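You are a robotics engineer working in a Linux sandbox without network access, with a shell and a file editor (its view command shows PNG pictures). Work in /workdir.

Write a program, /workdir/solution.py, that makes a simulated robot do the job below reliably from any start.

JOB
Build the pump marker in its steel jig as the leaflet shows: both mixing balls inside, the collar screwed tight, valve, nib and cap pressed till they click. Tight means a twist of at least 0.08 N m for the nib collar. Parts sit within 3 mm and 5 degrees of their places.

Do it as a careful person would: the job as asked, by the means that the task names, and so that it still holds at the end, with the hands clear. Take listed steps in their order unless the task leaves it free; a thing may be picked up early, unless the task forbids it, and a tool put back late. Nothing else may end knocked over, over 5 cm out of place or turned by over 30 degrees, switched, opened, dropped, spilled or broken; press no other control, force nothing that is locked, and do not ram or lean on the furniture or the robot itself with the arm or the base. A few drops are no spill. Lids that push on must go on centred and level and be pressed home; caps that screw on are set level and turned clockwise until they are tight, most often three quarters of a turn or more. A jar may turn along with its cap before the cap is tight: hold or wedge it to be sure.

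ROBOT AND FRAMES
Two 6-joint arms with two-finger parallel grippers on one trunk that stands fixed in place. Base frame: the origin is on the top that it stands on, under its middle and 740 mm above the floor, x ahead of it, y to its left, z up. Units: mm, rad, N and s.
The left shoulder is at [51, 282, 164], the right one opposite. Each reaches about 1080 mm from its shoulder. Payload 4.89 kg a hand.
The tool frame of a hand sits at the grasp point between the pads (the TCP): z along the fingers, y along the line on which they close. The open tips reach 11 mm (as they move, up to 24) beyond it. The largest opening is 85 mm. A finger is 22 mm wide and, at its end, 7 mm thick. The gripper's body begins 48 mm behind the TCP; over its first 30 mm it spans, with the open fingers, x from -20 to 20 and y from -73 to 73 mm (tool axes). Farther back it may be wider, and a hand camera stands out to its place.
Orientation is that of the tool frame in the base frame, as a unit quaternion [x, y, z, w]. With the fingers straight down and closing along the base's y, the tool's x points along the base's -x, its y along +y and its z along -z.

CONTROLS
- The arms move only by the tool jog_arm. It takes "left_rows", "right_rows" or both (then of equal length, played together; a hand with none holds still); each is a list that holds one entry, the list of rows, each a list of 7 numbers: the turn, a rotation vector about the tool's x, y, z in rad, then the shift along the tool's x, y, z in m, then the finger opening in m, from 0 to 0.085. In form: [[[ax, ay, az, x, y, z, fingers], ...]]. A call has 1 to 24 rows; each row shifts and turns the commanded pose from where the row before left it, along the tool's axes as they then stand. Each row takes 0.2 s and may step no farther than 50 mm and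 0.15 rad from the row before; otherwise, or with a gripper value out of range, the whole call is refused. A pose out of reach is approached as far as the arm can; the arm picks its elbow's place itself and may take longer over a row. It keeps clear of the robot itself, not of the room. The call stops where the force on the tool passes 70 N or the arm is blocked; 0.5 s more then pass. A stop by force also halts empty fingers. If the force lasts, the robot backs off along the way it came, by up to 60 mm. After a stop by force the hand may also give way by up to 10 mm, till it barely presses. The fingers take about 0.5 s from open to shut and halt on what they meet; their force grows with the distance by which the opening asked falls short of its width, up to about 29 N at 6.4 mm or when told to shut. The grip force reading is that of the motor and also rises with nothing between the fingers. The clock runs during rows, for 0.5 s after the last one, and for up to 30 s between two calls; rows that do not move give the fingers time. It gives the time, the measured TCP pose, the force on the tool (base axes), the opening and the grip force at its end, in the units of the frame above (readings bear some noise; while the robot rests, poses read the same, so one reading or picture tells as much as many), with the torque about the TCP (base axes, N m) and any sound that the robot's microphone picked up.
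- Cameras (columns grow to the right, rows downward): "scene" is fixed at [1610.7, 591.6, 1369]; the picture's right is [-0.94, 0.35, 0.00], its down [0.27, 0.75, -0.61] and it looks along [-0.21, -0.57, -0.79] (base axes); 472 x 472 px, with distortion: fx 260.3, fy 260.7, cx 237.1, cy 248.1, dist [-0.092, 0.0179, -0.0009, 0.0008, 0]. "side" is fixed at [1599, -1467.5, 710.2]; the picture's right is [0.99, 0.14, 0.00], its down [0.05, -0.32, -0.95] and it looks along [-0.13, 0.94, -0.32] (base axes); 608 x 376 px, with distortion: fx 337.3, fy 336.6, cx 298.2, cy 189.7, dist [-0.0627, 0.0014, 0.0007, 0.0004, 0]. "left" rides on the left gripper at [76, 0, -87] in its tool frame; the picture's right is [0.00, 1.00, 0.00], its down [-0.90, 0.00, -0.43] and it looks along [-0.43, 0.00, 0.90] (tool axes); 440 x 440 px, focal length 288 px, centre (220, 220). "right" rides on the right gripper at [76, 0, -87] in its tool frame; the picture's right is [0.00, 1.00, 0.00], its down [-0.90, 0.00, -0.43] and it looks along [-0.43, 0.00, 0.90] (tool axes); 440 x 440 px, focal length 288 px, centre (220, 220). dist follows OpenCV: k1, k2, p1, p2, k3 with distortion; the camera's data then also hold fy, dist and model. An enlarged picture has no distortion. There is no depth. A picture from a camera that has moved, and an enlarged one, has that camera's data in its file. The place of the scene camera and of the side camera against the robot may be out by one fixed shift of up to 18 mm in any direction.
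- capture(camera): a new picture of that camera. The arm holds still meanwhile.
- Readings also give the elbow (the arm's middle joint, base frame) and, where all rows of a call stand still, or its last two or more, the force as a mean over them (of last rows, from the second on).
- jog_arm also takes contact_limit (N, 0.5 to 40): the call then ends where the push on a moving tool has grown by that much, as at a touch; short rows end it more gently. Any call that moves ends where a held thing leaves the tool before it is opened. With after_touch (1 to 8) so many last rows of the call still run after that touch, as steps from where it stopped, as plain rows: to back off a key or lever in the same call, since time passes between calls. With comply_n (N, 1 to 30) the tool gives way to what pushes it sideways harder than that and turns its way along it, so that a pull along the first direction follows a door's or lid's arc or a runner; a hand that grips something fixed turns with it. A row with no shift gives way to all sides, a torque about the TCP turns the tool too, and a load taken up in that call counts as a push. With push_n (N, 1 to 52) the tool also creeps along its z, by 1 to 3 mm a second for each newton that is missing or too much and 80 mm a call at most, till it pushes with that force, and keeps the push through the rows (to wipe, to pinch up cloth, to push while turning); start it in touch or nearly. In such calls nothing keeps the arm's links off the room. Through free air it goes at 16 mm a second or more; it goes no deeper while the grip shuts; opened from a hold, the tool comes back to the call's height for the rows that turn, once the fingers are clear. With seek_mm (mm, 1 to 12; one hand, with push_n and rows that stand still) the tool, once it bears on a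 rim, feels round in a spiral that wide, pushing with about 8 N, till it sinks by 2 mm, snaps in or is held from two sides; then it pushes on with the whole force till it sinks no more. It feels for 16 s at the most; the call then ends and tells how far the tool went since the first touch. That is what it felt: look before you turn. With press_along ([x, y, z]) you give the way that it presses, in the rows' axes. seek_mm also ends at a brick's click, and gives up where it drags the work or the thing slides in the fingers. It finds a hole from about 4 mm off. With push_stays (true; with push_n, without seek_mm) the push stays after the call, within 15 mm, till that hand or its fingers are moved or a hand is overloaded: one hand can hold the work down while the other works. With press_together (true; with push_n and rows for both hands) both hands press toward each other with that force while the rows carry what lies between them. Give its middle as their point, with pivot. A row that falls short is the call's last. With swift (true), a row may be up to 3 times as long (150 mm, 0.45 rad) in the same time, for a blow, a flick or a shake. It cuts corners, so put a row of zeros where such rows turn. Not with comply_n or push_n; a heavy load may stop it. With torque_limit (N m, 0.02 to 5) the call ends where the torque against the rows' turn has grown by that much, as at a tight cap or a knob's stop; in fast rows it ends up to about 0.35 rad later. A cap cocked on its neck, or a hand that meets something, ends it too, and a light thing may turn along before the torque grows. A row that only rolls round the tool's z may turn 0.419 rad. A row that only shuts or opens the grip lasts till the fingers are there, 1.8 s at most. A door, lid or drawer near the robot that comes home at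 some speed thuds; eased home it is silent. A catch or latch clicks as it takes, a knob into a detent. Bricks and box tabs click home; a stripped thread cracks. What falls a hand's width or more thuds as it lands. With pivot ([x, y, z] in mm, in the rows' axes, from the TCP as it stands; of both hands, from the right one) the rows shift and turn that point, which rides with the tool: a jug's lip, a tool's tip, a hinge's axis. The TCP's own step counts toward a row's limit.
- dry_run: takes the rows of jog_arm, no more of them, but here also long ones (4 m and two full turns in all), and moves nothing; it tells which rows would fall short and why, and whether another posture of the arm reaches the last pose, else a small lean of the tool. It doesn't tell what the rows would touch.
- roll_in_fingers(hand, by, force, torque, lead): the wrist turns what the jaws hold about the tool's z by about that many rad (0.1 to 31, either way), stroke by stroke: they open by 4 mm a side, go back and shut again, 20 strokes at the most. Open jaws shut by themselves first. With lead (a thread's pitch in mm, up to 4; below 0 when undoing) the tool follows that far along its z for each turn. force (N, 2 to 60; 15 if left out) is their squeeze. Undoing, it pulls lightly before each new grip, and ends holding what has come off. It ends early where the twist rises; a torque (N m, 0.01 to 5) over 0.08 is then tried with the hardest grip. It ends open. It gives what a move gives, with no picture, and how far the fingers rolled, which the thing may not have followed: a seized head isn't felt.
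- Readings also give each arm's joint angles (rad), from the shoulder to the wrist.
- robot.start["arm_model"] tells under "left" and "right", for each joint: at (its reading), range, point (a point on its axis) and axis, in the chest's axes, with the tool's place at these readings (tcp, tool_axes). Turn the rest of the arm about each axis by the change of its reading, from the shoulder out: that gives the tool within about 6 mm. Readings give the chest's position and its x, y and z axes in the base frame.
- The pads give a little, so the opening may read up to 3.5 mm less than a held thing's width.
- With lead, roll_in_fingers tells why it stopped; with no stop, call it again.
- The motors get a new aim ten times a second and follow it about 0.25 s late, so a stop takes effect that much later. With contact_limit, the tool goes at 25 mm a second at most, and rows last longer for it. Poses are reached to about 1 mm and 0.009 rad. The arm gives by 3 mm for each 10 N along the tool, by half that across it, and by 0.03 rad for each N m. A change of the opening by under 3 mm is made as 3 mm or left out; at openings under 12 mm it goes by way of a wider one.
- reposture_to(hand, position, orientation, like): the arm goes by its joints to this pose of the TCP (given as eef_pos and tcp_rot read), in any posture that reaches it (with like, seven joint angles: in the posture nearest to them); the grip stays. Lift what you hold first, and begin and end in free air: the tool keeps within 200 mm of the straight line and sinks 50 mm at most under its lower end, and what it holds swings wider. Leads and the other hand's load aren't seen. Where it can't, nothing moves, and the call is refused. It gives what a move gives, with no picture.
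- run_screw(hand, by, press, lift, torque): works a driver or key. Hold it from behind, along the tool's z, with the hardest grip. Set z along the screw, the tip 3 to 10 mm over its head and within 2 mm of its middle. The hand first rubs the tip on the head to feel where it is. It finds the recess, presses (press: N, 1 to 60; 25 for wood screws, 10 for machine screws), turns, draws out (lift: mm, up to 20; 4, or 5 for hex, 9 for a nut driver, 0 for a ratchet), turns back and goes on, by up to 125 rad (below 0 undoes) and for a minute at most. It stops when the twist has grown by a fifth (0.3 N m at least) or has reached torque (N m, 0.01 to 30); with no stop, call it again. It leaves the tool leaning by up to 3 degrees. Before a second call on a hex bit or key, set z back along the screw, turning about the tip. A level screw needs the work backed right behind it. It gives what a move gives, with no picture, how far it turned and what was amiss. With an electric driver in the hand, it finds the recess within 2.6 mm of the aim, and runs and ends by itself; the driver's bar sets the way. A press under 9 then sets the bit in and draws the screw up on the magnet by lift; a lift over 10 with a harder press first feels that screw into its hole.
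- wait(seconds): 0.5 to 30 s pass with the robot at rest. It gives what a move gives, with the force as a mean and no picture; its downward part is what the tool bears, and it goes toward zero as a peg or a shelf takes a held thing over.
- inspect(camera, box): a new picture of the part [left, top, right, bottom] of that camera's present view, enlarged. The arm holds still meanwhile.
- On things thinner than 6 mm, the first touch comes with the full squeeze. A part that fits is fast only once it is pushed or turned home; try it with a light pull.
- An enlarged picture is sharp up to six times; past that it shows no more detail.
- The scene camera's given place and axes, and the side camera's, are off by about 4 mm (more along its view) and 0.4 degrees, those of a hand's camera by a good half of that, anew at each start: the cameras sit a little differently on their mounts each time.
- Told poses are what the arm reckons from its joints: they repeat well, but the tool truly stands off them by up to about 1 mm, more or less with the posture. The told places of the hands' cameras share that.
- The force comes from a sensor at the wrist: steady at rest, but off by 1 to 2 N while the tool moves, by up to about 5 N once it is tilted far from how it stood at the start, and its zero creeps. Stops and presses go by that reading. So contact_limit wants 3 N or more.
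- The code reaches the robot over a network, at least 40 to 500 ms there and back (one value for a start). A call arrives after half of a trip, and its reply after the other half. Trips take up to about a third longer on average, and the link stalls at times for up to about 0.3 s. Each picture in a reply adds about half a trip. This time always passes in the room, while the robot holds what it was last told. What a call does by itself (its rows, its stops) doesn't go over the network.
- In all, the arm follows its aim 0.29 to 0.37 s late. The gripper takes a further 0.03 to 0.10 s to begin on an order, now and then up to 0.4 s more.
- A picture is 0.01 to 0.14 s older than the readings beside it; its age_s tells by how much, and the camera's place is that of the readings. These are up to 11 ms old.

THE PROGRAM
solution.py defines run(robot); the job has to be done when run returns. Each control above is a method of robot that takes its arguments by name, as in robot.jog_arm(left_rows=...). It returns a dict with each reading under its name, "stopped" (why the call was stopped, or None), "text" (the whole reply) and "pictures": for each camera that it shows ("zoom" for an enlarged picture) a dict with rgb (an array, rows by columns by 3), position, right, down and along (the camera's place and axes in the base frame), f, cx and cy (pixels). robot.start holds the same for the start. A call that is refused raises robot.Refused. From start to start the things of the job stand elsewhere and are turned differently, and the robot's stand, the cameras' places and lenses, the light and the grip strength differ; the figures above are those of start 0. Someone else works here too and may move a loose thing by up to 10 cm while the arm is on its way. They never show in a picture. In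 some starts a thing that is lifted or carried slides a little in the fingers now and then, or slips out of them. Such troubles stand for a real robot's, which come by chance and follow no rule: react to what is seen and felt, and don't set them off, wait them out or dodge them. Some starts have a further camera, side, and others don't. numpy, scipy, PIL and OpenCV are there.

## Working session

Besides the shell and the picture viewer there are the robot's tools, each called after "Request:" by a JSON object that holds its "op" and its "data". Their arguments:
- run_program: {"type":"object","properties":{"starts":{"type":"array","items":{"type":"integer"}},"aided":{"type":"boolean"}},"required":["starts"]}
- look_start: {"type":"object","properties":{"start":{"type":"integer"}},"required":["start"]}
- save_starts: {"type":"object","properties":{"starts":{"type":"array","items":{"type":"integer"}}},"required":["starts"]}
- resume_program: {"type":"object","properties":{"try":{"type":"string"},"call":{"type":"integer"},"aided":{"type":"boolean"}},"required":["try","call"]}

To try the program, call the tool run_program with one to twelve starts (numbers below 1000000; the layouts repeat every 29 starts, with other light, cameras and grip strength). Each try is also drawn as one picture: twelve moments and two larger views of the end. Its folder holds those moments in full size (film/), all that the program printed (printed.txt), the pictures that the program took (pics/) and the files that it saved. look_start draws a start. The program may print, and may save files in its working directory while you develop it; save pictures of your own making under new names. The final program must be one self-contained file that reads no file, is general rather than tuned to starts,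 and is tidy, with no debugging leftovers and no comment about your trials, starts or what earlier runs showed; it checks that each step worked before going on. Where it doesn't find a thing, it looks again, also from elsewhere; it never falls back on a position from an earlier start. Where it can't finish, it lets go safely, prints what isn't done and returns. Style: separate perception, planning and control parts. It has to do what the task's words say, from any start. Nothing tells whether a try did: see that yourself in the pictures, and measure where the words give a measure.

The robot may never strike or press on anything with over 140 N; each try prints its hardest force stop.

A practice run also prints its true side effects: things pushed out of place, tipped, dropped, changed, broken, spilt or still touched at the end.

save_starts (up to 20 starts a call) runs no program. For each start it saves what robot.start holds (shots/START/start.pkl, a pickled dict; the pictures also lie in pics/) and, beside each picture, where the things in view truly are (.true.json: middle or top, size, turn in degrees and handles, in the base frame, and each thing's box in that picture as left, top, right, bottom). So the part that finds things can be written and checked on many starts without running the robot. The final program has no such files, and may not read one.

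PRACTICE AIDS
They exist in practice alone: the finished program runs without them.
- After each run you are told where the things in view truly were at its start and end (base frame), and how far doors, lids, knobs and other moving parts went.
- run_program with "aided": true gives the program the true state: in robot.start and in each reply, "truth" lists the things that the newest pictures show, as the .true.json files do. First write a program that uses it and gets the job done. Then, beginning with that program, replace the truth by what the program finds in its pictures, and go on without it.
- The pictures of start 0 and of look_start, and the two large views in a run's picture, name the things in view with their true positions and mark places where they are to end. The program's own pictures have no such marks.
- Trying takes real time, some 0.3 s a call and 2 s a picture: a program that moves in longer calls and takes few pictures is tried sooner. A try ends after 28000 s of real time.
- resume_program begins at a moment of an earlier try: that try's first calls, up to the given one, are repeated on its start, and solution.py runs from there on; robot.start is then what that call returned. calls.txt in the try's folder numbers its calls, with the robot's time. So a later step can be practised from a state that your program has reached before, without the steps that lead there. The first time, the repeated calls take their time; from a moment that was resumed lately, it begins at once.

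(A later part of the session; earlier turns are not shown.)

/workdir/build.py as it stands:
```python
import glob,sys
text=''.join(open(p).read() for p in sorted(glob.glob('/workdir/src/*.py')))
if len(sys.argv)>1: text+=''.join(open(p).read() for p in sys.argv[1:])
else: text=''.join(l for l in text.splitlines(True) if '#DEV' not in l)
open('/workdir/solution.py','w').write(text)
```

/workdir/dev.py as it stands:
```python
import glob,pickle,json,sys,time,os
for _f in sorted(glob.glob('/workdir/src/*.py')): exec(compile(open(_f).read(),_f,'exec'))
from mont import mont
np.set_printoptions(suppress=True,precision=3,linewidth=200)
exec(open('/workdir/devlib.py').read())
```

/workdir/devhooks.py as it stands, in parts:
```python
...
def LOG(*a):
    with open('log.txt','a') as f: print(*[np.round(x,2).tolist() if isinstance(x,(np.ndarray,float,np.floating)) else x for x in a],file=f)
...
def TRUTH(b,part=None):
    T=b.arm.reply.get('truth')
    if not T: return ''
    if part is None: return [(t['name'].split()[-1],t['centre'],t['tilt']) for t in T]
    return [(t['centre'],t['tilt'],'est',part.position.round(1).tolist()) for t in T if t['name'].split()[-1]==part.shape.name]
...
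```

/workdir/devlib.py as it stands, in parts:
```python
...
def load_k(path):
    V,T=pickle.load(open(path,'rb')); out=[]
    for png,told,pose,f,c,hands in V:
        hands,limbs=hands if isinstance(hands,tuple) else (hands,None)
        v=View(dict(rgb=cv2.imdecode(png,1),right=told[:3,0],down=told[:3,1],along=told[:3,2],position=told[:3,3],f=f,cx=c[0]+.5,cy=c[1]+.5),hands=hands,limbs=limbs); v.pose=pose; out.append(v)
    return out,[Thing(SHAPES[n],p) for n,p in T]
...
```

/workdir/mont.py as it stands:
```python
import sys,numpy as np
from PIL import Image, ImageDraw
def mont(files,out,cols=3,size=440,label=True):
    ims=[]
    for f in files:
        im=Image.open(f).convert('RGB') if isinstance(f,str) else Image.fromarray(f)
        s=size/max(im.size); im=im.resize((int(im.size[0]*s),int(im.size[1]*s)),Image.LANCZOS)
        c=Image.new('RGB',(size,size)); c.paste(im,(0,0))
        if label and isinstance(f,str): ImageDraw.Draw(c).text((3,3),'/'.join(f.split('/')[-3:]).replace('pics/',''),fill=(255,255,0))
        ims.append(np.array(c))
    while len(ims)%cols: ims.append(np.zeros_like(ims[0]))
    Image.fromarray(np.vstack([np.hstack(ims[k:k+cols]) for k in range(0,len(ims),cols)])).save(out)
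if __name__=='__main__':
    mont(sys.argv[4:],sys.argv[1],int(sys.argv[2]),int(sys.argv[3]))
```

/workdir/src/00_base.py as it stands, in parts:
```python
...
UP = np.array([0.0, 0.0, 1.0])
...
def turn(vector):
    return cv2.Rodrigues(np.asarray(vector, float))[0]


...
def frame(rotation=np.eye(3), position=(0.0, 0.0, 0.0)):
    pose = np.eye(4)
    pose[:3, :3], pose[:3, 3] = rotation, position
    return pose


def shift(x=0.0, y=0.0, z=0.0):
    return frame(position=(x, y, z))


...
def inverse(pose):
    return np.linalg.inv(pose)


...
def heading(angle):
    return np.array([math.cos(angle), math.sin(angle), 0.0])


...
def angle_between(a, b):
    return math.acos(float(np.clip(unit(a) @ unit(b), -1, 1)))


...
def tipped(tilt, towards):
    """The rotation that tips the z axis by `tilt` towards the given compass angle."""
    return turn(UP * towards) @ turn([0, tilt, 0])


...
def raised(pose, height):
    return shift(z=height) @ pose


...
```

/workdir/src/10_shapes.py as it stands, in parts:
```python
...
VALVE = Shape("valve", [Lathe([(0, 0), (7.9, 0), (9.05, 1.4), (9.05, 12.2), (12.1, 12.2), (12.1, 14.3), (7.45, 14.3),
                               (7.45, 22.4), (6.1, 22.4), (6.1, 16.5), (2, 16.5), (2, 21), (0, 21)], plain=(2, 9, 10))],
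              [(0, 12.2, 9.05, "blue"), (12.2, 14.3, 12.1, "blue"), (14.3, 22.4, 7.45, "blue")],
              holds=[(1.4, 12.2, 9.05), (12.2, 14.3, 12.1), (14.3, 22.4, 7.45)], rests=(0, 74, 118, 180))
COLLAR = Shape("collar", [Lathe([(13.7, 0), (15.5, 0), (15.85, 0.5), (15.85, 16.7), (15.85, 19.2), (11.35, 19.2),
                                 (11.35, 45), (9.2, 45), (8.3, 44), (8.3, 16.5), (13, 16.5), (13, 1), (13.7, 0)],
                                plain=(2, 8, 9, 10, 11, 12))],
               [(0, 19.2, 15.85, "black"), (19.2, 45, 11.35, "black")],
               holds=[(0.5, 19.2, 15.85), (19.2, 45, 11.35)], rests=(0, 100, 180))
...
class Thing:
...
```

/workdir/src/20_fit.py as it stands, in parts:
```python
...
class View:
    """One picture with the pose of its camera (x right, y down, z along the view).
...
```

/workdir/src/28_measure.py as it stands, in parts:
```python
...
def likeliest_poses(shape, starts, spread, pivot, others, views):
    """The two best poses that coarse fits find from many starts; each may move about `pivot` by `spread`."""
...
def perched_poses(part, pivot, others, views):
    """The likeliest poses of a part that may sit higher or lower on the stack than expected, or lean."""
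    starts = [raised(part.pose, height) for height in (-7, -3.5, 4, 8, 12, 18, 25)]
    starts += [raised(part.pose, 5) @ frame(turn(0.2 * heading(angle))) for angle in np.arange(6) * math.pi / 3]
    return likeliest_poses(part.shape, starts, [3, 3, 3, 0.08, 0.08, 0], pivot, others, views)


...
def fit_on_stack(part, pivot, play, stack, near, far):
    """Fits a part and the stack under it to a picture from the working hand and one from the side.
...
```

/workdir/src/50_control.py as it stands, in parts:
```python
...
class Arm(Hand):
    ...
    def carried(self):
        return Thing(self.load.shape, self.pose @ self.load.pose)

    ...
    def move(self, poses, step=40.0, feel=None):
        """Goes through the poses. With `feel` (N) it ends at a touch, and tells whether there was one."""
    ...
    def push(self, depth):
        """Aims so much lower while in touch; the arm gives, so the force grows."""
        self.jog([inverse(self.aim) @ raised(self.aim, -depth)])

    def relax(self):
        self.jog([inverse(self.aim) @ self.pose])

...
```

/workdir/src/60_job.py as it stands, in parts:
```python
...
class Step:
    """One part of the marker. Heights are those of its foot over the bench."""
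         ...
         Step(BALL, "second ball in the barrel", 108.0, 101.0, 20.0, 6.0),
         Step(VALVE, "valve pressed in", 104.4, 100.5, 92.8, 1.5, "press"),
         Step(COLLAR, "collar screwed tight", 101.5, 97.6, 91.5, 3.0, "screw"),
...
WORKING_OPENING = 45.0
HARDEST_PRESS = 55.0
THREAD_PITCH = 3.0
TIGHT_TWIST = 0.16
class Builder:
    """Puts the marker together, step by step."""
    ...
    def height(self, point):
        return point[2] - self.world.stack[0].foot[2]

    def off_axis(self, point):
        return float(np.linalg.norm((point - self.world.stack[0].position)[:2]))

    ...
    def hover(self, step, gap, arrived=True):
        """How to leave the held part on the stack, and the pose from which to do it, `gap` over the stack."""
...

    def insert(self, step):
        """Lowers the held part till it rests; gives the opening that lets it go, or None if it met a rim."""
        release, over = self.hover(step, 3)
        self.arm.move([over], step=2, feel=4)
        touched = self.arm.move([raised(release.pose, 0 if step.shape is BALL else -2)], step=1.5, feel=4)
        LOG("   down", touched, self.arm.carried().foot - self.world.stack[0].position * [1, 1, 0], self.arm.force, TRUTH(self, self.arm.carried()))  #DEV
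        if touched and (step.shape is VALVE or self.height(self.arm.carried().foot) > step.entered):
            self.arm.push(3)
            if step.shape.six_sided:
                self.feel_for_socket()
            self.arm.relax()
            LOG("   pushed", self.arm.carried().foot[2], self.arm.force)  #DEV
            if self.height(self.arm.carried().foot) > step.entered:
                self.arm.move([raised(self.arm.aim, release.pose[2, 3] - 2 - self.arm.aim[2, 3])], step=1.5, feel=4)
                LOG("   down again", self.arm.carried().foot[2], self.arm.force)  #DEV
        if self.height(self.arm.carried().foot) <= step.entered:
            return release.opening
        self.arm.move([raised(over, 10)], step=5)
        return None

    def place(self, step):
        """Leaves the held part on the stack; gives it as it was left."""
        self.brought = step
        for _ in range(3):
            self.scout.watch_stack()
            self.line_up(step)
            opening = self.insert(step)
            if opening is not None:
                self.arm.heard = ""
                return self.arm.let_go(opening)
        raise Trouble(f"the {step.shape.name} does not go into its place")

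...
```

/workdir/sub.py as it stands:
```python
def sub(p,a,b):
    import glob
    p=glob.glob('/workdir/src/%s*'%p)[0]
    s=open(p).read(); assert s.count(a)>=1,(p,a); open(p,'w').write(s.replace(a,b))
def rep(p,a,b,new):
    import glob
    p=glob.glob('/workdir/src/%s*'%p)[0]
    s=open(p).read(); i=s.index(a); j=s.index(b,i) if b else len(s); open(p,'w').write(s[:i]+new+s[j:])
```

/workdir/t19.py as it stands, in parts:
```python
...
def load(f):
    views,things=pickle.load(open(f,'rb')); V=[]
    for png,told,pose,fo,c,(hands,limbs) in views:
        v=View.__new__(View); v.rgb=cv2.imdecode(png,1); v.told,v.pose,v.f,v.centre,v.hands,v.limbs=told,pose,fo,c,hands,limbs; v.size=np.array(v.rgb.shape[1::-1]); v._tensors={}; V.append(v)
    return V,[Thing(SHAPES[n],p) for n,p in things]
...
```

View /workdir/v/a.jpg

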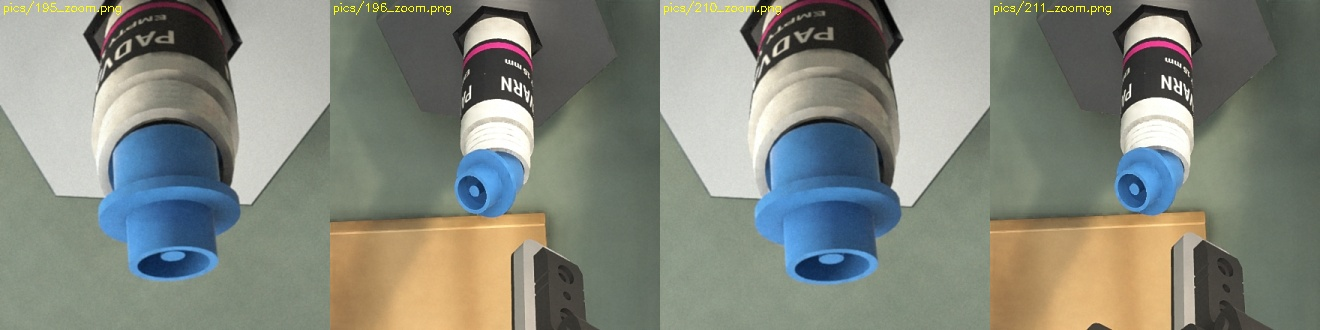

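```bash
cd /workdir && python3 - <<'E'
from sub import *
sub('28','''    starts += [raised(part.pose, 5) @ frame(turn(0.2 * heading(angle))) for angle in np.arange(6) * math.pi / 3]
''','''    for lean, count in ((0.2, 6), (0.42, 10)):
        starts += [raised(part.pose, 4) @ shift(*-part.shape.foot) @ frame(tipped(lean, towards), (0, 0, 0))
                   @ shift(*part.shape.foot) for towards in np.arange(count) * 2 * math.pi / count]
''')
sub('28',"frame(tipped(lean, towards), (0, 0, 0))","frame(tipped(lean, towards))")
E
ls runs/063_start309/*valve*jpg; cat > t23.py <<'E'
exec(open('dev.py').read())
from PIL import Image
V,T=load_k(sorted(glob.glob('runs/063_start309/k*_measure_valve.jpg'))[-1].split('_measure')[0]+'.pkl')
stack=T[1:]
def pic(n,v):
    j=json.load(open('runs/062_start309/pics/%d_zoom.json'%n)); j['rgb']=np.array(Image.open('runs/062_start309/pics/%d_zoom.png'%n))
    return View(j,inverse(v.told)@v.pose,v.hands,v.limbs)
for a in (195,210):
    near,far=pic(a,V[0]),pic(a+1,V[1])
    part=Thing(VALVE,stack[0].pose@shift(z=100+(22.4-30)/2))
    play=[1.5,1.5,2,.03,.03,.03]
    t=time.time()
    best=fit_on_stack(part,part.pose,play,stack,near,far)
    for pose in perched_poses(part,part.pose,stack,[near,far]):
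        o=fit_on_stack(Thing(VALVE,pose),part.pose,play,stack,near,far)
        print(o.part.foot-stack[0].position,np.degrees(angle_between(o.part.axis,UP)),o.part.score,o.evidence)
    print(time.time()-t)
E
python3 t23.py
```

```text
runs/063_start309/k010_close_valve.jpg
runs/063_start309/k025_close_valve.jpg
runs/063_start309/k026_track_valve.jpg
runs/063_start309/k027_track_valve.jpg
runs/063_start309/k028_track_valve.jpg
runs/063_start309/k029_measure_valve.jpg
runs/063_start309/k030_measure_valve.jpg
runs/063_start309/k031_measure_valve.jpg
runs/063_start309/k032_measure_valve.jpg
runs/063_start309/k033_close_valve.jpg
runs/063_start309/k034_track_valve.jpg
runs/063_start309/k035_track_valve.jpg
runs/063_start309/k036_track_valve.jpg
runs/063_start309/k037_measure_valve.jpg
runs/063_start309/k038_measure_valve.jpg
runs/063_start309/k039_measure_valve.jpg
     fit valve [0.45, -0.48, -2.25] [0.1, -0.06, -0.0] off [0.26, -0.33, 0.17] [-0.6, 0.18, -0.33] -0.0 [0.22, 0.09, 0.57, 0.34, 0.53, 0.58] -50 469
      others [(246, [2.0, -3.0, 0.0], 37), (243, [2.0, -3.0, 0.0], 38), (124, [3.0, -3.0, 0.0], 30), (55, [2.0, -2.0, -6.0], 2)]
     fit valve [-0.12, -0.0, -0.06] [0.12, -0.24, -0.21] off [0.22, -0.32, 0.2] [-0.64, 0.27, -0.45] -0.0 [0.58, 0.45, 0.58, 0.35, 0.53, 0.62] 150 489
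[-2.698  1.665 87.543] 37.10009487150395 0.5184544056492786 150.45698386602157
     fit valve [-0.05, 0.09, -0.91] [-0.29, -0.34, -0.02] off [0.27, -0.35, 0.09] [-0.62, 0.2, -0.38] -0.0 [0.22, 0.14, 0.55, 0.34, 0.53, 0.61] -37 467
[ 2.864 -0.933 77.877] 2.555181451819751 0.1804499544429434 -37.46668652052013
1.3696835041046143
     fit valve [0.32, -0.4, -2.24] [0.61, 0.06, 0.0] off [0.03, -0.27, 0.25] [-0.43, 0.3, -0.24] -0.0 [0.21, 0.12, 0.56, 0.29, 0.51, 0.6] -46 429
      others [(253, [2.0, -3.0, 0.0], 38), (242, [2.0, -3.0, 0.0], 37), (187, [2.0, -3.0, 0.0], 35), (55, [2.0, -2.0, -7.0], 2)]
     fit valve [-0.16, 0.08, 0.19] [0.19, -0.81, -0.57] off [-0.0, -0.26, 0.29] [-0.48, 0.38, -0.36] -0.0 [0.58, 0.48, 0.59, 0.3, 0.51, 0.63] 156 456
[-2.937  1.754 87.637] 37.20327643618812 0.5285009875172405 155.79913628914278
     fit valve [-0.21, -0.26, -0.08] [0.46, 0.14, -0.02] off [0.07, -0.31, 0.11] [-0.44, 0.31, -0.27] -0.0 [0.19, 0.15, 0.56, 0.29, 0.51, 0.62] -43 425
[ 2.192 -1.032 78.212] 2.466569512804965 0.17051769420205667 -42.73486582335772
1.2318658828735352
```

```bash
cd /workdir && python3 - <<'E'
from sub import *
rep('28','''    for lean, count in ((0.2, 6)''','''    return likeliest_poses(part.shape, starts, [3, 3, 3''','''    starts += [raised(part.pose, 4) @ shift(*-part.shape.foot) @ frame(turn(lean * heading(angle)))
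               @ shift(*part.shape.foot) for lean in (0.2, 0.5) for angle in np.arange(10) * math.pi / 5]
''')
E
python3 t23.py | grep -v "  fit"; cat src/22_search.py src/24_survey.py
```

```text
      others [(241, [2.0, -3.0, 0.0], 38), (211, [2.0, -3.0, 0.0], 36), (81, [3.0, -3.0, 0.0], 37), (55, [2.0, -2.0, -6.0], 2)]
[-2.725  1.67  87.573] 37.1806136610021 0.5220081494332974 152.44870203015458
[ 2.864 -0.933 77.877] 2.555181451819751 0.1804499544429434 -37.46668652052013
1.3415355682373047
      others [(250, [2.0, -3.0, 0.0], 38), (240, [2.0, -3.0, 0.0], 37), (110, [3.0, -3.0, 0.0], 37), (55, [2.0, -2.0, -7.0], 2)]
[-2.936  1.76  87.624] 37.22674702253449 0.5299857946220132 156.91982271461518
[ 2.192 -1.032 78.212] 2.466569512804965 0.17051769420205667 -42.73486582335772
1.359954595565796


def ramp(values, none, full):
    return np.clip((values - none) / (full - none), 0, 1).astype(np.float32)


def tones(rgb):
    """Each pixel's warmth (red over blue), greenness and lightness, as logarithms that a colour cast only shifts."""
    red, green, blue = np.moveaxis(np.log(cv2.GaussianBlur(rgb.astype(np.float32), (0, 0), 0.6) + 8), -1, 0)
    return red - blue, green - (red + blue) / 2, blue


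def bench_tone(views):
    """The bench's warmth and greenness: the commonest in these pictures, leaning to the greener."""
    warm, green, _ = (np.ravel(tone) for tone in tones(np.vstack([view.reduced(4).rgb for view in views])))
    counts, warms, greens = np.histogram2d(warm, green, (np.arange(-0.6, 0.45, 0.02), np.arange(-0.1, 0.3, 0.005)))
    counts = ndimage.gaussian_filter(counts, 2) * np.exp(15 * greens[:-1])
    i, j = np.unravel_index(counts.argmax(), counts.shape)
    return warms[i] + 0.01, greens[j] + 0.0025


def glints(view, cell):
    """How much lighter each pixel is than all that lies round it at a ball's radius; `cell` is a pixel's size."""
    light = cv2.GaussianBlur(np.log(view.rgb[..., 2].astype(np.float32) + 8), (0, 0), 1.0 / cell)
    size = int(BALL.radius / cell)
    ring = np.abs(np.hypot(*np.mgrid[-size:size + 1, -size:size + 1]) - 0.85 * BALL.radius / cell) < 0.55
    return light - cv2.dilate(light, ring.astype(np.uint8))


class Paints:
    """How much each cell of a picture looks like each paint, from 0 to 1."""

    CELL = 1.5

    def __init__(self, view, bench):
        self.sharp = view
        self.view = view.reduced(self.CELL * view.f / view.eye[2])
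        warm, green, light = tones(self.view.rgb)
        warm, green = warm - bench[0], green - bench[1]
        plain = (np.abs(warm) < 0.12) & (np.abs(green) < 0.03)
        if plain.mean() > 0.1:
            warm, green = warm - np.median(warm[plain]), green - np.median(green[plain])
        pink, blue = ramp(green, -0.3, -0.55), ramp(warm, -0.28, -0.5)
        wood = ramp(warm, 0.27, 0.42) * ramp(green, -0.16, -0.08)
        grey = ramp(green, -0.02, -0.055) * (1 - np.maximum.reduce([pink, blue, wood]))
        top = (1 - np.maximum.reduce([pink, blue, wood, grey])) * ramp(green, 0.12, 0.06)
        ground = top + wood
        light = light - cv2.GaussianBlur(light * ground, (0, 0), 14) / (cv2.GaussianBlur(ground, (0, 0), 14) + 1e-6)
        dark = np.maximum(grey, ramp(light, -0.6, -1.0))
        self.maps = {"pink": pink, "blue": blue, "wood": wood, "ground": ground, "steel": grey,
                     "black": dark * ramp(light, 0.1, -0.3), "white": grey * ramp(light, -0.3, 0.3)}
        self.maps["glint"] = glints(self.view, self.CELL)
        self.in_sight = ~self.view.behind_hands(self.view.on_level(self.cells(), 0).reshape(-1, 3)).reshape(top.shape)
        wide = cv2.morphologyEx(((top > 0.6) & self.in_sight).astype(np.uint8), cv2.MORPH_OPEN, np.ones((9, 9)))
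        self.on_bench = self.hull(np.argwhere(wide)[:, ::-1]) & self.in_sight

    def cells(self):
        return np.stack(np.meshgrid(*map(np.arange, self.view.size)), axis=-1)

    def hull(self, pixels):
        mask = np.zeros(self.view.size[::-1], np.uint8)
        if len(pixels):
            cv2.fillConvexPoly(mask, cv2.convexHull(np.round(np.clip(pixels, -4000, 4000)).astype(np.int32)), 1)
        return mask > 0

    def explain(self, thing):
        """Takes a known thing out of the picture, so that nothing else is found in its place."""
        if thing.shape is LEAFLET:
            self.on_bench &= ~self.hull(self.view.project(carry(thing.pose, LEAFLET.corners)))
        elif isinstance(thing.shape, Shape):
            mask = np.any([self.hull(band) for band, _ in band_outlines(self.view, thing)], axis=0)
            mask = ndimage.binary_dilation(mask)
            for paint, values in self.maps.items():
                values[mask] = paint == "ground"

    def spots(self, shape, count):
        """The likeliest cells to belong to this shape: (likelihood, pixel)."""
        values = np.max([self.maps[paint] for *_, paint in shape.bands], axis=0) * self.on_bench
        size = 0.5 * shape.radius / self.CELL
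        blob = cv2.GaussianBlur(values, (0, 0), size) - 0.5 * cv2.GaussianBlur(values, (0, 0), 2.5 * size)
        peaks = (blob == ndimage.maximum_filter(blob, 1 + int(2 * shape.reach / self.CELL))) & (blob > 0.1)
        return sorted(((blob[row, column], np.array([column, row], float)) for row, column in np.argwhere(peaks)),
                      key=lambda spot: -spot[0])[:count]

    def match(self, thing, slack):
        """How well the thing's paints, with ground round them, fit within `slack` mm: (score, shift in cells)."""
        bands = band_outlines(self.view, thing)
        every = np.concatenate([band for band, _ in bands])
        corner = np.floor(every.min(axis=0)).astype(int) - 5
        labels = np.zeros((np.ceil(every.max(axis=0)).astype(int) + 6 - corner)[::-1], np.uint8)
        names = sorted({paint for _, paint in bands})
        for band, paint in bands:
            cv2.fillConvexPoly(labels, cv2.convexHull(np.round(8 * (band - corner)).astype(np.int32)),
                               1 + names.index(paint), cv2.LINE_8, 3)
        inside = labels > 0
        around = cv2.dilate(labels, np.ones((7, 7))) > cv2.dilate(labels, np.ones((3, 3)))
        layers = [(name, 0.7 * (labels == 1 + i) / inside.sum()) for i, name in enumerate(names)]
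        reach = int(slack / self.CELL)
        size = tuple(int(side + 2 * reach) for side in labels.shape[::-1])
        cut = np.array([[1, 0, reach - corner[0]], [0, 1, reach - corner[1]]], float)
        scores = sum(cv2.matchTemplate(cv2.warpAffine(self.maps[name], cut, size, flags=cv2.INTER_NEAREST),
                                       weights.astype(np.float32), cv2.TM_CCORR)
                     for name, weights in layers + [("ground", 0.3 * around / around.sum())])
        _, best, _, place = cv2.minMaxLoc(scores)
        return best, np.array(place) - reach


def band_outlines(view, thing):
    """The pixels that span each band of a thing, with its paint, from the farthest band to the nearest."""
    bands = [(view.project(carry(thing.pose, points)), paint) for points, paint in thing.shape.band_corners]
    return bands if thing.axis @ (view.eye - thing.position) > 0 else bands[::-1]


def ground_level(board, points):
    """The height of the bench or the board under these points."""
    if board is None:
        return np.zeros(len(points))
    return BOARD_TOP * (np.abs(carry(inverse(board.pose), points)[:, :2]) < BOARD.corners[2, :2]).all(axis=1)


def resting(shape, rotation, view, pixel, board):
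    """A thing that is turned this way, lies on the ground and has its middle at this pixel."""
    skin = shape.coarse_skin @ rotation.T
    position = view.on_level(pixel, shape.radius)
    for _ in range(2):
        position = view.on_level(pixel, (ground_level(board, skin + position) - skin[:, 2]).max())
    return Thing(shape, frame(rotation, position))


def grounded(thing, board):
    """The thing's pose, set right on the ground if it is nearly there."""
    skin = carry(thing.pose, thing.shape.skin(1.5)[0])
    lift = (ground_level(board, skin) - skin[:, 2]).max()
    return raised(thing.pose, lift) if abs(lift) < 2.5 else thing.pose


def rest_rotations(shape, tilt):
    """The ways to turn a shape that rests at this tilt."""
    count = 24 if math.sin(tilt) > 0.1 else 4 if shape.six_sided else 1
    return [tipped(tilt, towards) for towards in np.arange(count) * math.pi / 12]


def refit(thing, views, others=(), slack=3.0, samples=50):
    """The thing with its edges fitted to the views that show it; its score is the share of edges borne out."""
    views = [view for view in views if view.shows(thing.position)]
    if not views:
        return None
    sights = [Sight(view, thing.shape, others) for view in views]
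    lean = 0.002 if abs(thing.axis[2]) > 0.99 else 0.07 * slack
    spread = [slack, slack, slack if len(views) > 1 else 1.0, lean, lean, 0.1 if thing.shape.six_sided else 1e-3]
    finest = min(np.linalg.norm(view.eye - thing.position) / view.f for view in views)
    widths = [width for width in (4, 2.8, 2, 1.4, 1, 0.7, 0.5, 0.35, 0.25) if 0.8 * finest < width <= slack]

    def moved(x):
        return shift(*x[:3]) @ thing.pose @ frame(turn(x[3:]))

    x, shares = fit_edges(sights, lambda x: [inverse(view.pose) @ moved(x) for view in views], spread,
                          widths + widths[-1:], samples=samples)
    return Thing(thing.shape, moved(x), float(np.mean(shares)))


def guesses_at(shape, paints, pixel, board):
    """The few ways to rest near this pixel that match the paints best, the best one first."""
    kept = []
    for tilt in shape.rests + shape.leans:
        guesses = []
        for rotation in rest_rotations(shape, tilt):
            score, offset = paints.match(resting(shape, rotation, paints.view, pixel, board), shape.reach)
            guesses.append(replace(resting(shape, rotation, paints.view, pixel + offset, board), score=score))
        guesses.sort(key=lambda guess: -guess.score)
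        kept += guesses[:1] + [guess for guess in guesses if angle_between(guess.axis, guesses[0].axis) > 1.5][:1]
    kept.sort(key=lambda guess: -guess.score)
    return [guess for guess in kept if guess.score > kept[0].score - 0.2]


def search(shape, pictures, board, others):
    """The things of this shape that the pictures seem to show, the likeliest first."""
    spots = sorted(((likelihood, paints, pixel) for paints in pictures for likelihood, pixel in paints.spots(shape, 4)),
                   key=lambda spot: -spot[0])[:8]
    views, found = [paints.sharp for paints in pictures], []
    for guesses, paints in sorted(((guesses_at(shape, paints, pixel, board), paints) for _, paints, pixel in spots),
                                  key=lambda item: -item[0][0].score):
        if guesses[0].score < 0.4 or any(apart(guesses[0].pose, thing.pose)[0] < 1.6 * shape.radius for thing in found):
            continue
        fits = [fit for guess in guesses for fit in [refit(guess, views, others)] if fit is not None]
        for fit in fits:
            fit.score *= paints.match(fit, 2)[0]
        if fits:
            found.append(max(fits, key=lambda fit: fit.score))
    return sorted(found, key=lambda thing: -thing.score)


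def search_balls(pictures, board):
    """The glints on the bench that may be balls, the brightest first."""
    spots, found = [], []
    for paints in pictures:
        values = paints.maps["glint"] * paints.on_bench
        for row, column in np.argwhere((values == ndimage.maximum_filter(values, 7)) & (values > 0.12)):
            if paints.view.inside(np.array([column, row]), 4):
                spots.append(resting(BALL, np.eye(3), paints.view, (column, row), board))
                spots[-1].score = float(values[row, column])
    for spot in sorted(spots, key=lambda spot: -spot.score):
        if all(np.linalg.norm((spot.position - ball.position)[:2]) > 9 for ball in found):
            found.append(spot)
    return found


def variants(thing):
    """The other ways in which a roughly known thing may lie: turned end for end, tipped, or at another height."""
    if thing.shape is BALL:
        return [shift(*thing.position[:2], level + BALL.radius) for level in (0, BOARD_TOP)]
    if thing.shape is JIG:
        return [thing.pose]
    level = unit(np.cross(UP, thing.axis))
    leans = (0, -0.35, 0.35) if abs(thing.axis[2]) < 0.99 else (0,)
    poses = [frame(turn(level * lean) @ thing.pose[:3, :3], thing.position) for lean in leans]
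    if thing.shape is not BARREL:
        poses += [pose @ frame(turn([math.pi, 0, 0])) for pose in poses]
    return poses


def closer_fit(thing, views, others):
    """The best of a thing's variants in these close views, and by how much it beats those turned end for end."""
    slack = 2.0 if thing.shape is BALL else 3.0
    fits = list(filter(None, (refit(Thing(thing.shape, pose), views, others, slack, 40) for pose in variants(thing))))
    if not fits:
        return replace(thing, score=0.0), 0.0
    best = max(fits, key=lambda fit: fit.score)
    rivals = sorted((fit for fit in fits if fit.axis @ best.axis < 0), key=lambda fit: -fit.score)[:1]
    fits = sorted((refit(fit, views, others, 0.8, 120) or fit for fit in [best] + rivals), key=lambda fit: -fit.score)
    return fits[0], fits[0].score - (fits[1].score if rivals else 0)


class Plan:
    """The bench's top, pieced together from several pictures."""

    CELL = 3.0
    LOW, HIGH = np.array([50.0, -450.0]), np.array([850.0, 600.0])

    def __init__(self, pictures):
        self.pictures = pictures

    def layer(self, paint, z):
        """+1 where any picture shows this paint, -1 where they show another, 0 where none shows the bench."""
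        x, y = np.meshgrid(*(np.arange(low, high, self.CELL) for low, high in zip(self.LOW, self.HIGH)))
        best = np.full(x.shape, -2.0, np.float32)
        for paints in self.pictures:
            pixels = paints.view.project(np.stack([x, y, np.full_like(x, z)], axis=-1)).astype(np.float32)
            values = 2 * paints.maps[paint] * (paints.on_bench if paint == "wood" else 1) - 1
            values = np.where(paints.in_sight, values, -2).astype(np.float32)
            flat = cv2.remap(values, pixels[..., 0], pixels[..., 1], cv2.INTER_NEAREST, borderValue=-2)
            best = np.maximum(best, flat)
        return np.where(best < -1.5, 0, best).astype(np.float32)

    def find(self, layer, boxes, yaws):
        """The level pose at which boxes (low, high, weight) gather most from the layer, and that share."""
        half = int(max(np.linalg.norm(np.abs([low, high]).max(axis=0)) for low, high, _ in boxes) / self.CELL) + 1
        offsets = np.stack(np.meshgrid(*[np.arange(-half, half + 1) * self.CELL] * 2), axis=-1)
        best = (-np.inf, None)
        for yaw in yaws:
            local = offsets @ turn(UP * yaw)[:2, :2]
            weights = sum(weight * (box_distance(local, low, high) < 0) for low, high, weight in boxes)
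            kernel = (weights / np.abs(weights).sum()).astype(np.float32)
            _, score, _, place = cv2.minMaxLoc(cv2.filter2D(layer, -1, kernel, borderType=cv2.BORDER_CONSTANT))
            best = max(best, (score, shift(*(self.LOW + self.CELL * np.array(place))) @ spin(yaw)), key=lambda b: b[0])
        return best

    def outline(self, shape, score, pose):
        sights = [Sight(paints.sharp, shape) for paints in self.pictures]

        def moved(x):
            return pose @ shift(x[0], x[1]) @ spin(x[2])

        fits = [fit_edges(sights, lambda x: [inverse(sight.view.pose) @ moved(x) for sight in sights], [4, 10, 0.02],
                          [2.5, 1.5, 1, 0.7], start=[0, aside, 0], samples=150) for aside in (-8, 0, 8)]
        return Thing(shape, moved(max(fits, key=lambda fit: sum(fit[1]))[0]), score)

    def board(self):
        """The board and the two rings that stand on it."""
        corner = BOARD.corners[2, :2]
        boxes = [(-corner, corner, 2), (-corner - 15, corner + 15, -1)]
        board = self.outline(BOARD, *self.find(self.layer("wood", BOARD_TOP), boxes, np.radians(np.arange(-90, 90, 3))))
        ends = [[Thing(RING, board.pose @ spin(angle) @ shift(*place)) for place in RING_PLACES]
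                for angle in (0, math.pi)]
        return [board] + max(ends, key=lambda rings: sum(
            max([paints.match(ring, 5)[0] for paints in self.pictures if paints.view.shows(ring.position)], default=0)
            for ring in rings))

    def leaflet(self):
        half = LEAFLET.corners[1, 1]
        boxes = [((-25, -half), (0, half), -2), ((-25, -half - 30), (25, half + 30), 1)]
        return self.outline(LEAFLET, *self.find(self.layer("ground", 0), boxes, np.radians(np.arange(-45, 45, 1.5))))


class Survey:
    """What a set of pictures from above shows. Each thing that is accepted is taken out of the pictures."""

    LIKELY = {JIG: 0.2, BARREL: 0.2, CAP: 0.2, VALVE: 0.2, COLLAR: 0.2, NIB: 0.33, BALL: 0.16}
    POSSIBLE = 0.12

    def __init__(self, views, tone):
        plan = Plan([Paints(view, tone) for view in views])
        widest = min(view.f for view in views)
        self.pictures = [paints for paints in plan.pictures if paints.sharp.f > 1.2 * widest] or plan.pictures
        self.things, self.candidates = [], {}
        self.board, *rings = plan.board()
        self.accept([self.board, plan.leaflet()] + rings)

    def accept(self, things):
        self.things += things
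        for thing, paints in itertools.product(things, self.pictures):
            paints.explain(thing)

    def likeliest(self, shape, count):
        """Up to so many things of this shape; less likely ones are kept among the candidates."""
        solids = [thing for thing in self.things if isinstance(thing.shape, Shape)]
        found = (search_balls(self.pictures, self.board) if shape is BALL
                 else search(shape, self.pictures, self.board, solids))
        self.candidates[shape] = [thing for thing in found if thing.score > self.POSSIBLE][:count + 2]
        for thing in self.candidates[shape]:
            thing.pose = grounded(thing, self.board)
        return [thing for thing in found if thing.score > self.LIKELY[shape]][:count]

    def find_parts(self, shapes):
        """Accepts the loose parts, the plainest to see first."""
        for shape in self.LIKELY:
            if shape in shapes:
                self.accept(self.likeliest(shape, shapes.count(shape)))
```

```bash
cd /workdir && python3 - <<'E'
from sub import *
sub('60','Step(VALVE, "valve pressed in", 104.4, 100.5, 92.8, 1.5, "press")','Step(VALVE, "valve pressed in", 104.4, 99.0, 92.8, 3.0, "press")')
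sub('60','''        if touched and (step.shape is VALVE or self.height(self.arm.carried().foot) > step.entered):
''','''        if touched and self.load_height() > step.entered:
''')
sub('60','''            if self.height(self.arm.carried().foot) > step.entered:
                self.arm.move''','''            if self.load_height() > step.entered:
                self.arm.move''')
sub('60','''        if self.height(self.arm.carried().foot) <= step.entered:
            return release.opening
''','''        if step.shape is VALVE:
            self.wedge_in(step)
        if self.load_height() <= step.entered:
            return release.opening
''')
sub('60','''    def off_axis(self, point):''','''    def load_height(self):
        return self.height(self.arm.carried().foot)

    def off_axis(self, point):''')
sub('60','''    def insert(self, step):''','''    def wedge_in(self, step):
        """Pushes the held valve into the barrel's narrow mouth till it sticks there by itself."""
        zero = self.arm.force[2]
        for _ in range(8):
            if self.load_height() < step.rest + 0.5 or self.arm.force[2] - zero > WEDGING_PUSH:
                break
            self.arm.push(1.5)
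            LOG("   wedge", self.load_height(), self.arm.force - [0, 0, zero], TRUTH(self, self.arm.carried()))  #DEV
        self.arm.relax()

    def insert(self, step):''')
sub('60','''HARDEST_PRESS = 55.0
''','''WEDGING_PUSH = 10.0
HARDEST_PRESS = 55.0
''')
sub('60','''        self.brought = step
        for _ in range(3):''','''        self.brought, self.arm.heard = step, ""
        for _ in range(3):''')
sub('60','''                self.arm.heard = ""
                return self.arm.let_go''','''                return self.arm.let_go''')
E
cat > inj2.py <<'E'


# fault injection (dev only): the valve is let go askew the first time
_once=set()
def once(k):
    if k in _once: return False
    _once.add(k); return True
_insert=Builder.insert
def insert(self,step):
    if step.shape is VALVE and once('v'):
        release, over = self.hover(step, 3)
        self.arm.move([over], step=2, feel=4)
        p=self.arm.carried(); a=self.arm.reply['time']%6.28
        R=shift(*p.foot)@frame(turn(0.45*heading(a)))@shift(*-p.foot)
        self.arm.move([R@self.arm.aim],step=2,feel=4)
        self.arm.move([raised(self.arm.aim,-6)],step=1.5,feel=3)
        LOG('INJECT askew',a,self.load_height())
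        return release.opening
    return _insert(self,step)
Builder.insert=insert
_mount=Builder.mount
def mount(self,step):
    if step.shape is COLLAR: raise KeyboardInterrupt
    return _mount(self,step)
Builder.mount=mount
_run=run
def run(robot):
    try: _run(robot)
    except KeyboardInterrupt: print('cut')
E
python3 build.py devhooks.py inj2.py
```

```text
(no output)
```

Request:
{"op": "run_program", "data": {"starts": [309,183,176,160,175,181], "aided": true}}

```text
start 309: the program ran to its end; ended at 512 s after 239 calls; force stops 0; side effects: none; picture: runs/064_start309/film.png
truly, at the start (base frame, mm): steel marker jig middle [430.0, -45.0, 15.0], turned 76.0 degrees; marker barrel middle [427.0, 89.0, 58.0], turned -138.0 degrees; mixing ball middle [577.0, 233.0, 6.0], turned -9.0 degrees; mixing ball middle [523.0, 125.0, 14.0], turned -170.0 degrees; pump valve middle [490.0, 130.0, 19.0], turned 92.0 degrees; nib collar middle [334.0, 294.0, 15.0], turned -6.0 degrees; felt nib middle [493.0, 318.0, 8.0], turned -84.0 degrees; pump marker cap middle [555.0, 120.0, 24.0], turned -178.0 degrees; marker parts board middle [490.0, 185.0, 8.0], turned 90.0 degrees; pump marker leaflet middle [252.0, -27.0, 133.0], turned 90.0 degrees
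truly, at the end (base frame, mm): steel marker jig middle [430.0, -45.0, 15.0], turned 76.0 degrees; marker barrel middle [430.0, -45.0, 56.0], turned -164.0 degrees; mixing ball middle [427.0, -49.0, 22.0], turned -4.0 degrees; mixing ball middle [434.0, -41.0, 16.0], turned 114.0 degrees; pump valve middle [430.0, -45.0, 104.0], turned -47.0 degrees; nib collar middle [334.0, 294.0, 15.0], turned -6.0 degrees; felt nib middle [493.0, 318.0, 8.0], turned -84.0 degrees; pump marker cap middle [555.0, 120.0, 24.0], turned -178.0 degrees; pump marker leaflet middle [252.0, -27.0, 133.0], turned 90.0 degrees; marker parts board middle [490.0, 185.0, 8.0], turned 90.0 degrees
cut

start 183: the program ran to its end; ended at 526 s after 266 calls; force stops 0; side effects: none; picture: runs/064_start183/film.png
truly, at the start (base frame, mm): steel marker jig middle [423.0, -92.0, 15.0], turned -100.0 degrees; marker barrel middle [517.0, 168.0, 58.0], turned -77.0 degrees; mixing ball middle [522.0, 98.0, 14.0], turned -45.0 degrees; pump valve middle [604.0, 209.0, 11.0], turned 93.0 degrees; nib collar middle [574.0, 67.0, 19.0], turned -23.0 degrees; felt nib middle [504.0, 221.0, 16.0], turned -112.0 degrees; pump marker cap middle [332.0, 253.0, 16.0], turned -11.0 degrees; marker parts board middle [491.0, 137.0, 8.0], turned 91.0 degrees; pump marker leaflet middle [239.0, -102.0, 133.0], turned 88.0 degrees
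truly, at the end (base frame, mm): steel marker jig middle [423.0, -92.0, 15.0], turned -100.0 degrees; marker barrel middle [423.0, -92.0, 56.0], turned -100.0 degrees; mixing ball middle [427.0, -88.0, 22.0], turned 123.0 degrees; pump valve middle [423.0, -92.0, 104.0], turned -179.0 degrees; nib collar middle [685.0, -8.0, 15.0], turned 5.0 degrees; felt nib middle [504.0, 221.0, 16.0], turned -114.0 degrees; pump marker cap middle [332.0, 253.0, 16.0], turned -11.0 degrees; pump marker leaflet middle [237.0, -103.0, 133.0], turned 89.0 degrees; marker parts board middle [491.0, 137.0, 8.0], turned 91.0 degrees
cut

start 176: the program ran to its end; ended at 563 s after 249 calls; force stops 0; side effects: none; picture: runs/064_start176/film.png
truly, at the start (base frame, mm): steel marker jig middle [397.0, -116.0, 15.0], turned -52.0 degrees; marker barrel middle [337.0, 64.0, 31.0], turned 85.0 degrees; pump valve middle [337.0, 215.0, 12.0], turned 116.0 degrees; nib collar middle [490.0, 155.0, 23.0], turned 167.0 degrees; felt nib middle [506.0, 61.0, 16.0], turned 142.0 degrees; pump marker cap middle [439.0, 223.0, 23.0], turned -164.0 degrees; marker parts board middle [448.0, 141.0, 8.0], turned 97.0 degrees; pump marker leaflet middle [203.0, -80.0, 133.0], turned 88.0 degrees
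truly, at the end (base frame, mm): steel marker jig middle [397.0, -116.0, 15.0], turned -52.0 degrees; marker barrel middle [397.0, -116.0, 56.0], turned 68.0 degrees; mixing ball middle [397.0, -111.0, 22.0], turned -106.0 degrees; mixing ball middle [398.0, -121.0, 16.0], turned 134.0 degrees; pump valve middle [397.0, -116.0, 104.0], turned 5.0 degrees; nib collar middle [490.0, 155.0, 23.0], turned 167.0 degrees; felt nib middle [506.0, 61.0, 16.0], turned 142.0 degrees; pump marker cap middle [439.0, 223.0, 23.0], turned -164.0 degrees; pump marker leaflet middle [203.0, -80.0, 133.0], turned 88.0 degrees; marker parts board middle [448.0, 142.0, 8.0], turned 97.0 degrees
cut

start 160: the program ran to its end; ended at 449 s after 226 calls; force stops 0; side effects: none; picture: runs/064_start160/film.png
truly, at the start (base frame, mm): steel marker jig middle [477.0, -107.0, 15.0], turned 65.0 degrees; marker barrel middle [481.0, 240.0, 58.0], turned -102.0 degrees; pump valve middle [544.0, 102.0, 11.0], turned -100.0 degrees; nib collar middle [398.0, 53.0, 23.0], turned -76.0 degrees; felt nib middle [477.0, 295.0, 8.0], turned 52.0 degrees; pump marker cap middle [468.0, 66.0, 23.0], turned 98.0 degrees; marker parts board middle [436.0, 147.0, 8.0], turned 100.0 degrees; pump marker leaflet middle [189.0, -85.0, 133.0], turned 93.0 degrees
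truly, at the end (base frame, mm): steel marker jig middle [477.0, -107.0, 15.0], turned 65.0 degrees; marker barrel middle [477.0, -107.0, 56.0], turned -176.0 degrees; mixing ball middle [473.0, -110.0, 16.0], turned -38.0 degrees; pump valve middle [477.0, -107.0, 104.0], turned 24.0 degrees; nib collar middle [398.0, 53.0, 23.0], turned -76.0 degrees; felt nib middle [477.0, 295.0, 8.0], turned 52.0 degrees; pump marker cap middle [468.0, 66.0, 24.0], turned 98.0 degrees; pump marker leaflet middle [189.0, -85.0, 133.0], turned 93.0 degrees; marker parts board middle [436.0, 147.0, 8.0], turned 101.0 degrees
cut

start 175: the program ran to its end; ended at 384 s after 217 calls; force stops 0; side effects: none; picture: runs/064_start175/film.png
truly, at the start (base frame, mm): steel marker jig middle [446.0, 65.0, 15.0], turned 8.0 degrees; marker barrel middle [442.0, 331.0, 58.0], turned 141.0 degrees; mixing ball middle [522.0, 192.0, 6.0], turned 72.0 degrees; mixing ball middle [528.0, 161.0, 6.0], turned -1.0 degrees; pump valve middle [472.0, 156.0, 19.0], turned 15.0 degrees; nib collar middle [389.0, 220.0, 23.0], turned -54.0 degrees; felt nib middle [543.0, 332.0, 8.0], turned 14.0 degrees; pump marker cap middle [378.0, 306.0, 24.0], turned -71.0 degrees; pump marker leaflet middle [220.0, 86.0, 133.0], turned 86.0 degrees; marker parts board middle [440.0, 235.0, 8.0], turned 90.0 degrees
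truly, at the end (base frame, mm): steel marker jig middle [446.0, 65.0, 15.0], turned 8.0 degrees; marker barrel middle [446.0, 65.0, 56.0], turned 128.0 degrees; mixing ball middle [451.0, 63.0, 16.0], turned -7.0 degrees; mixing ball middle [446.0, 70.0, 24.0], turned -153.0 degrees; pump valve middle [446.0, 65.0, 104.0], turned 16.0 degrees; nib collar middle [387.0, 219.0, 23.0], turned -94.0 degrees; felt nib middle [543.0, 332.0, 8.0], turned 14.0 degrees; pump marker cap middle [379.0, 302.0, 23.0], turned -74.0 degrees; pump marker leaflet middle [220.0, 86.0, 133.0], turned 86.0 degrees; marker parts board middle [440.0, 235.0, 8.0], turned 90.0 degrees
cut

start 181: the program ran to its end; ended at 430 s after 218 calls; force stops 0; side effects: none; picture: runs/064_start181/film.png
truly, at the start (base frame, mm): steel marker jig middle [547.0, -68.0, 15.0], turned 104.0 degrees; marker barrel middle [488.0, 129.0, 58.0], turned -166.0 degrees; mixing ball middle [403.0, 151.0, 6.0], turned 2.0 degrees; mixing ball middle [550.0, 206.0, 14.0], turned -54.0 degrees; pump valve middle [509.0, 197.0, 19.0], turned -36.0 degrees; nib collar middle [395.0, 246.0, 18.0], turned 143.0 degrees; felt nib middle [577.0, 279.0, 12.0], turned -18.0 degrees; pump marker cap middle [510.0, 258.0, 24.0], turned -171.0 degrees; marker parts board middle [490.0, 185.0, 8.0], turned 90.0 degrees; pump marker leaflet middle [248.0, -108.0, 133.0], turned 77.0 degrees
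truly, at the end (base frame, mm): steel marker jig middle [547.0, -68.0, 15.0], turned 104.0 degrees; marker barrel middle [547.0, -68.0, 56.0], turned 106.0 degrees; mixing ball middle [543.0, -64.0, 22.0], turned 114.0 degrees; mixing ball middle [551.0, -72.0, 16.0], turned -157.0 degrees; pump valve middle [547.0, -68.0, 104.0], turned -175.0 degrees; nib collar middle [395.0, 246.0, 18.0], turned 143.0 degrees; felt nib middle [577.0, 279.0, 12.0], turned -17.0 degrees; pump marker cap middle [510.0, 258.0, 24.0], turned -171.0 degrees; pump marker leaflet middle [248.0, -108.0, 133.0], turned 77.0 degrees; marker parts board middle [490.0, 185.0, 8.0], turned 90.0 degrees
cut
```

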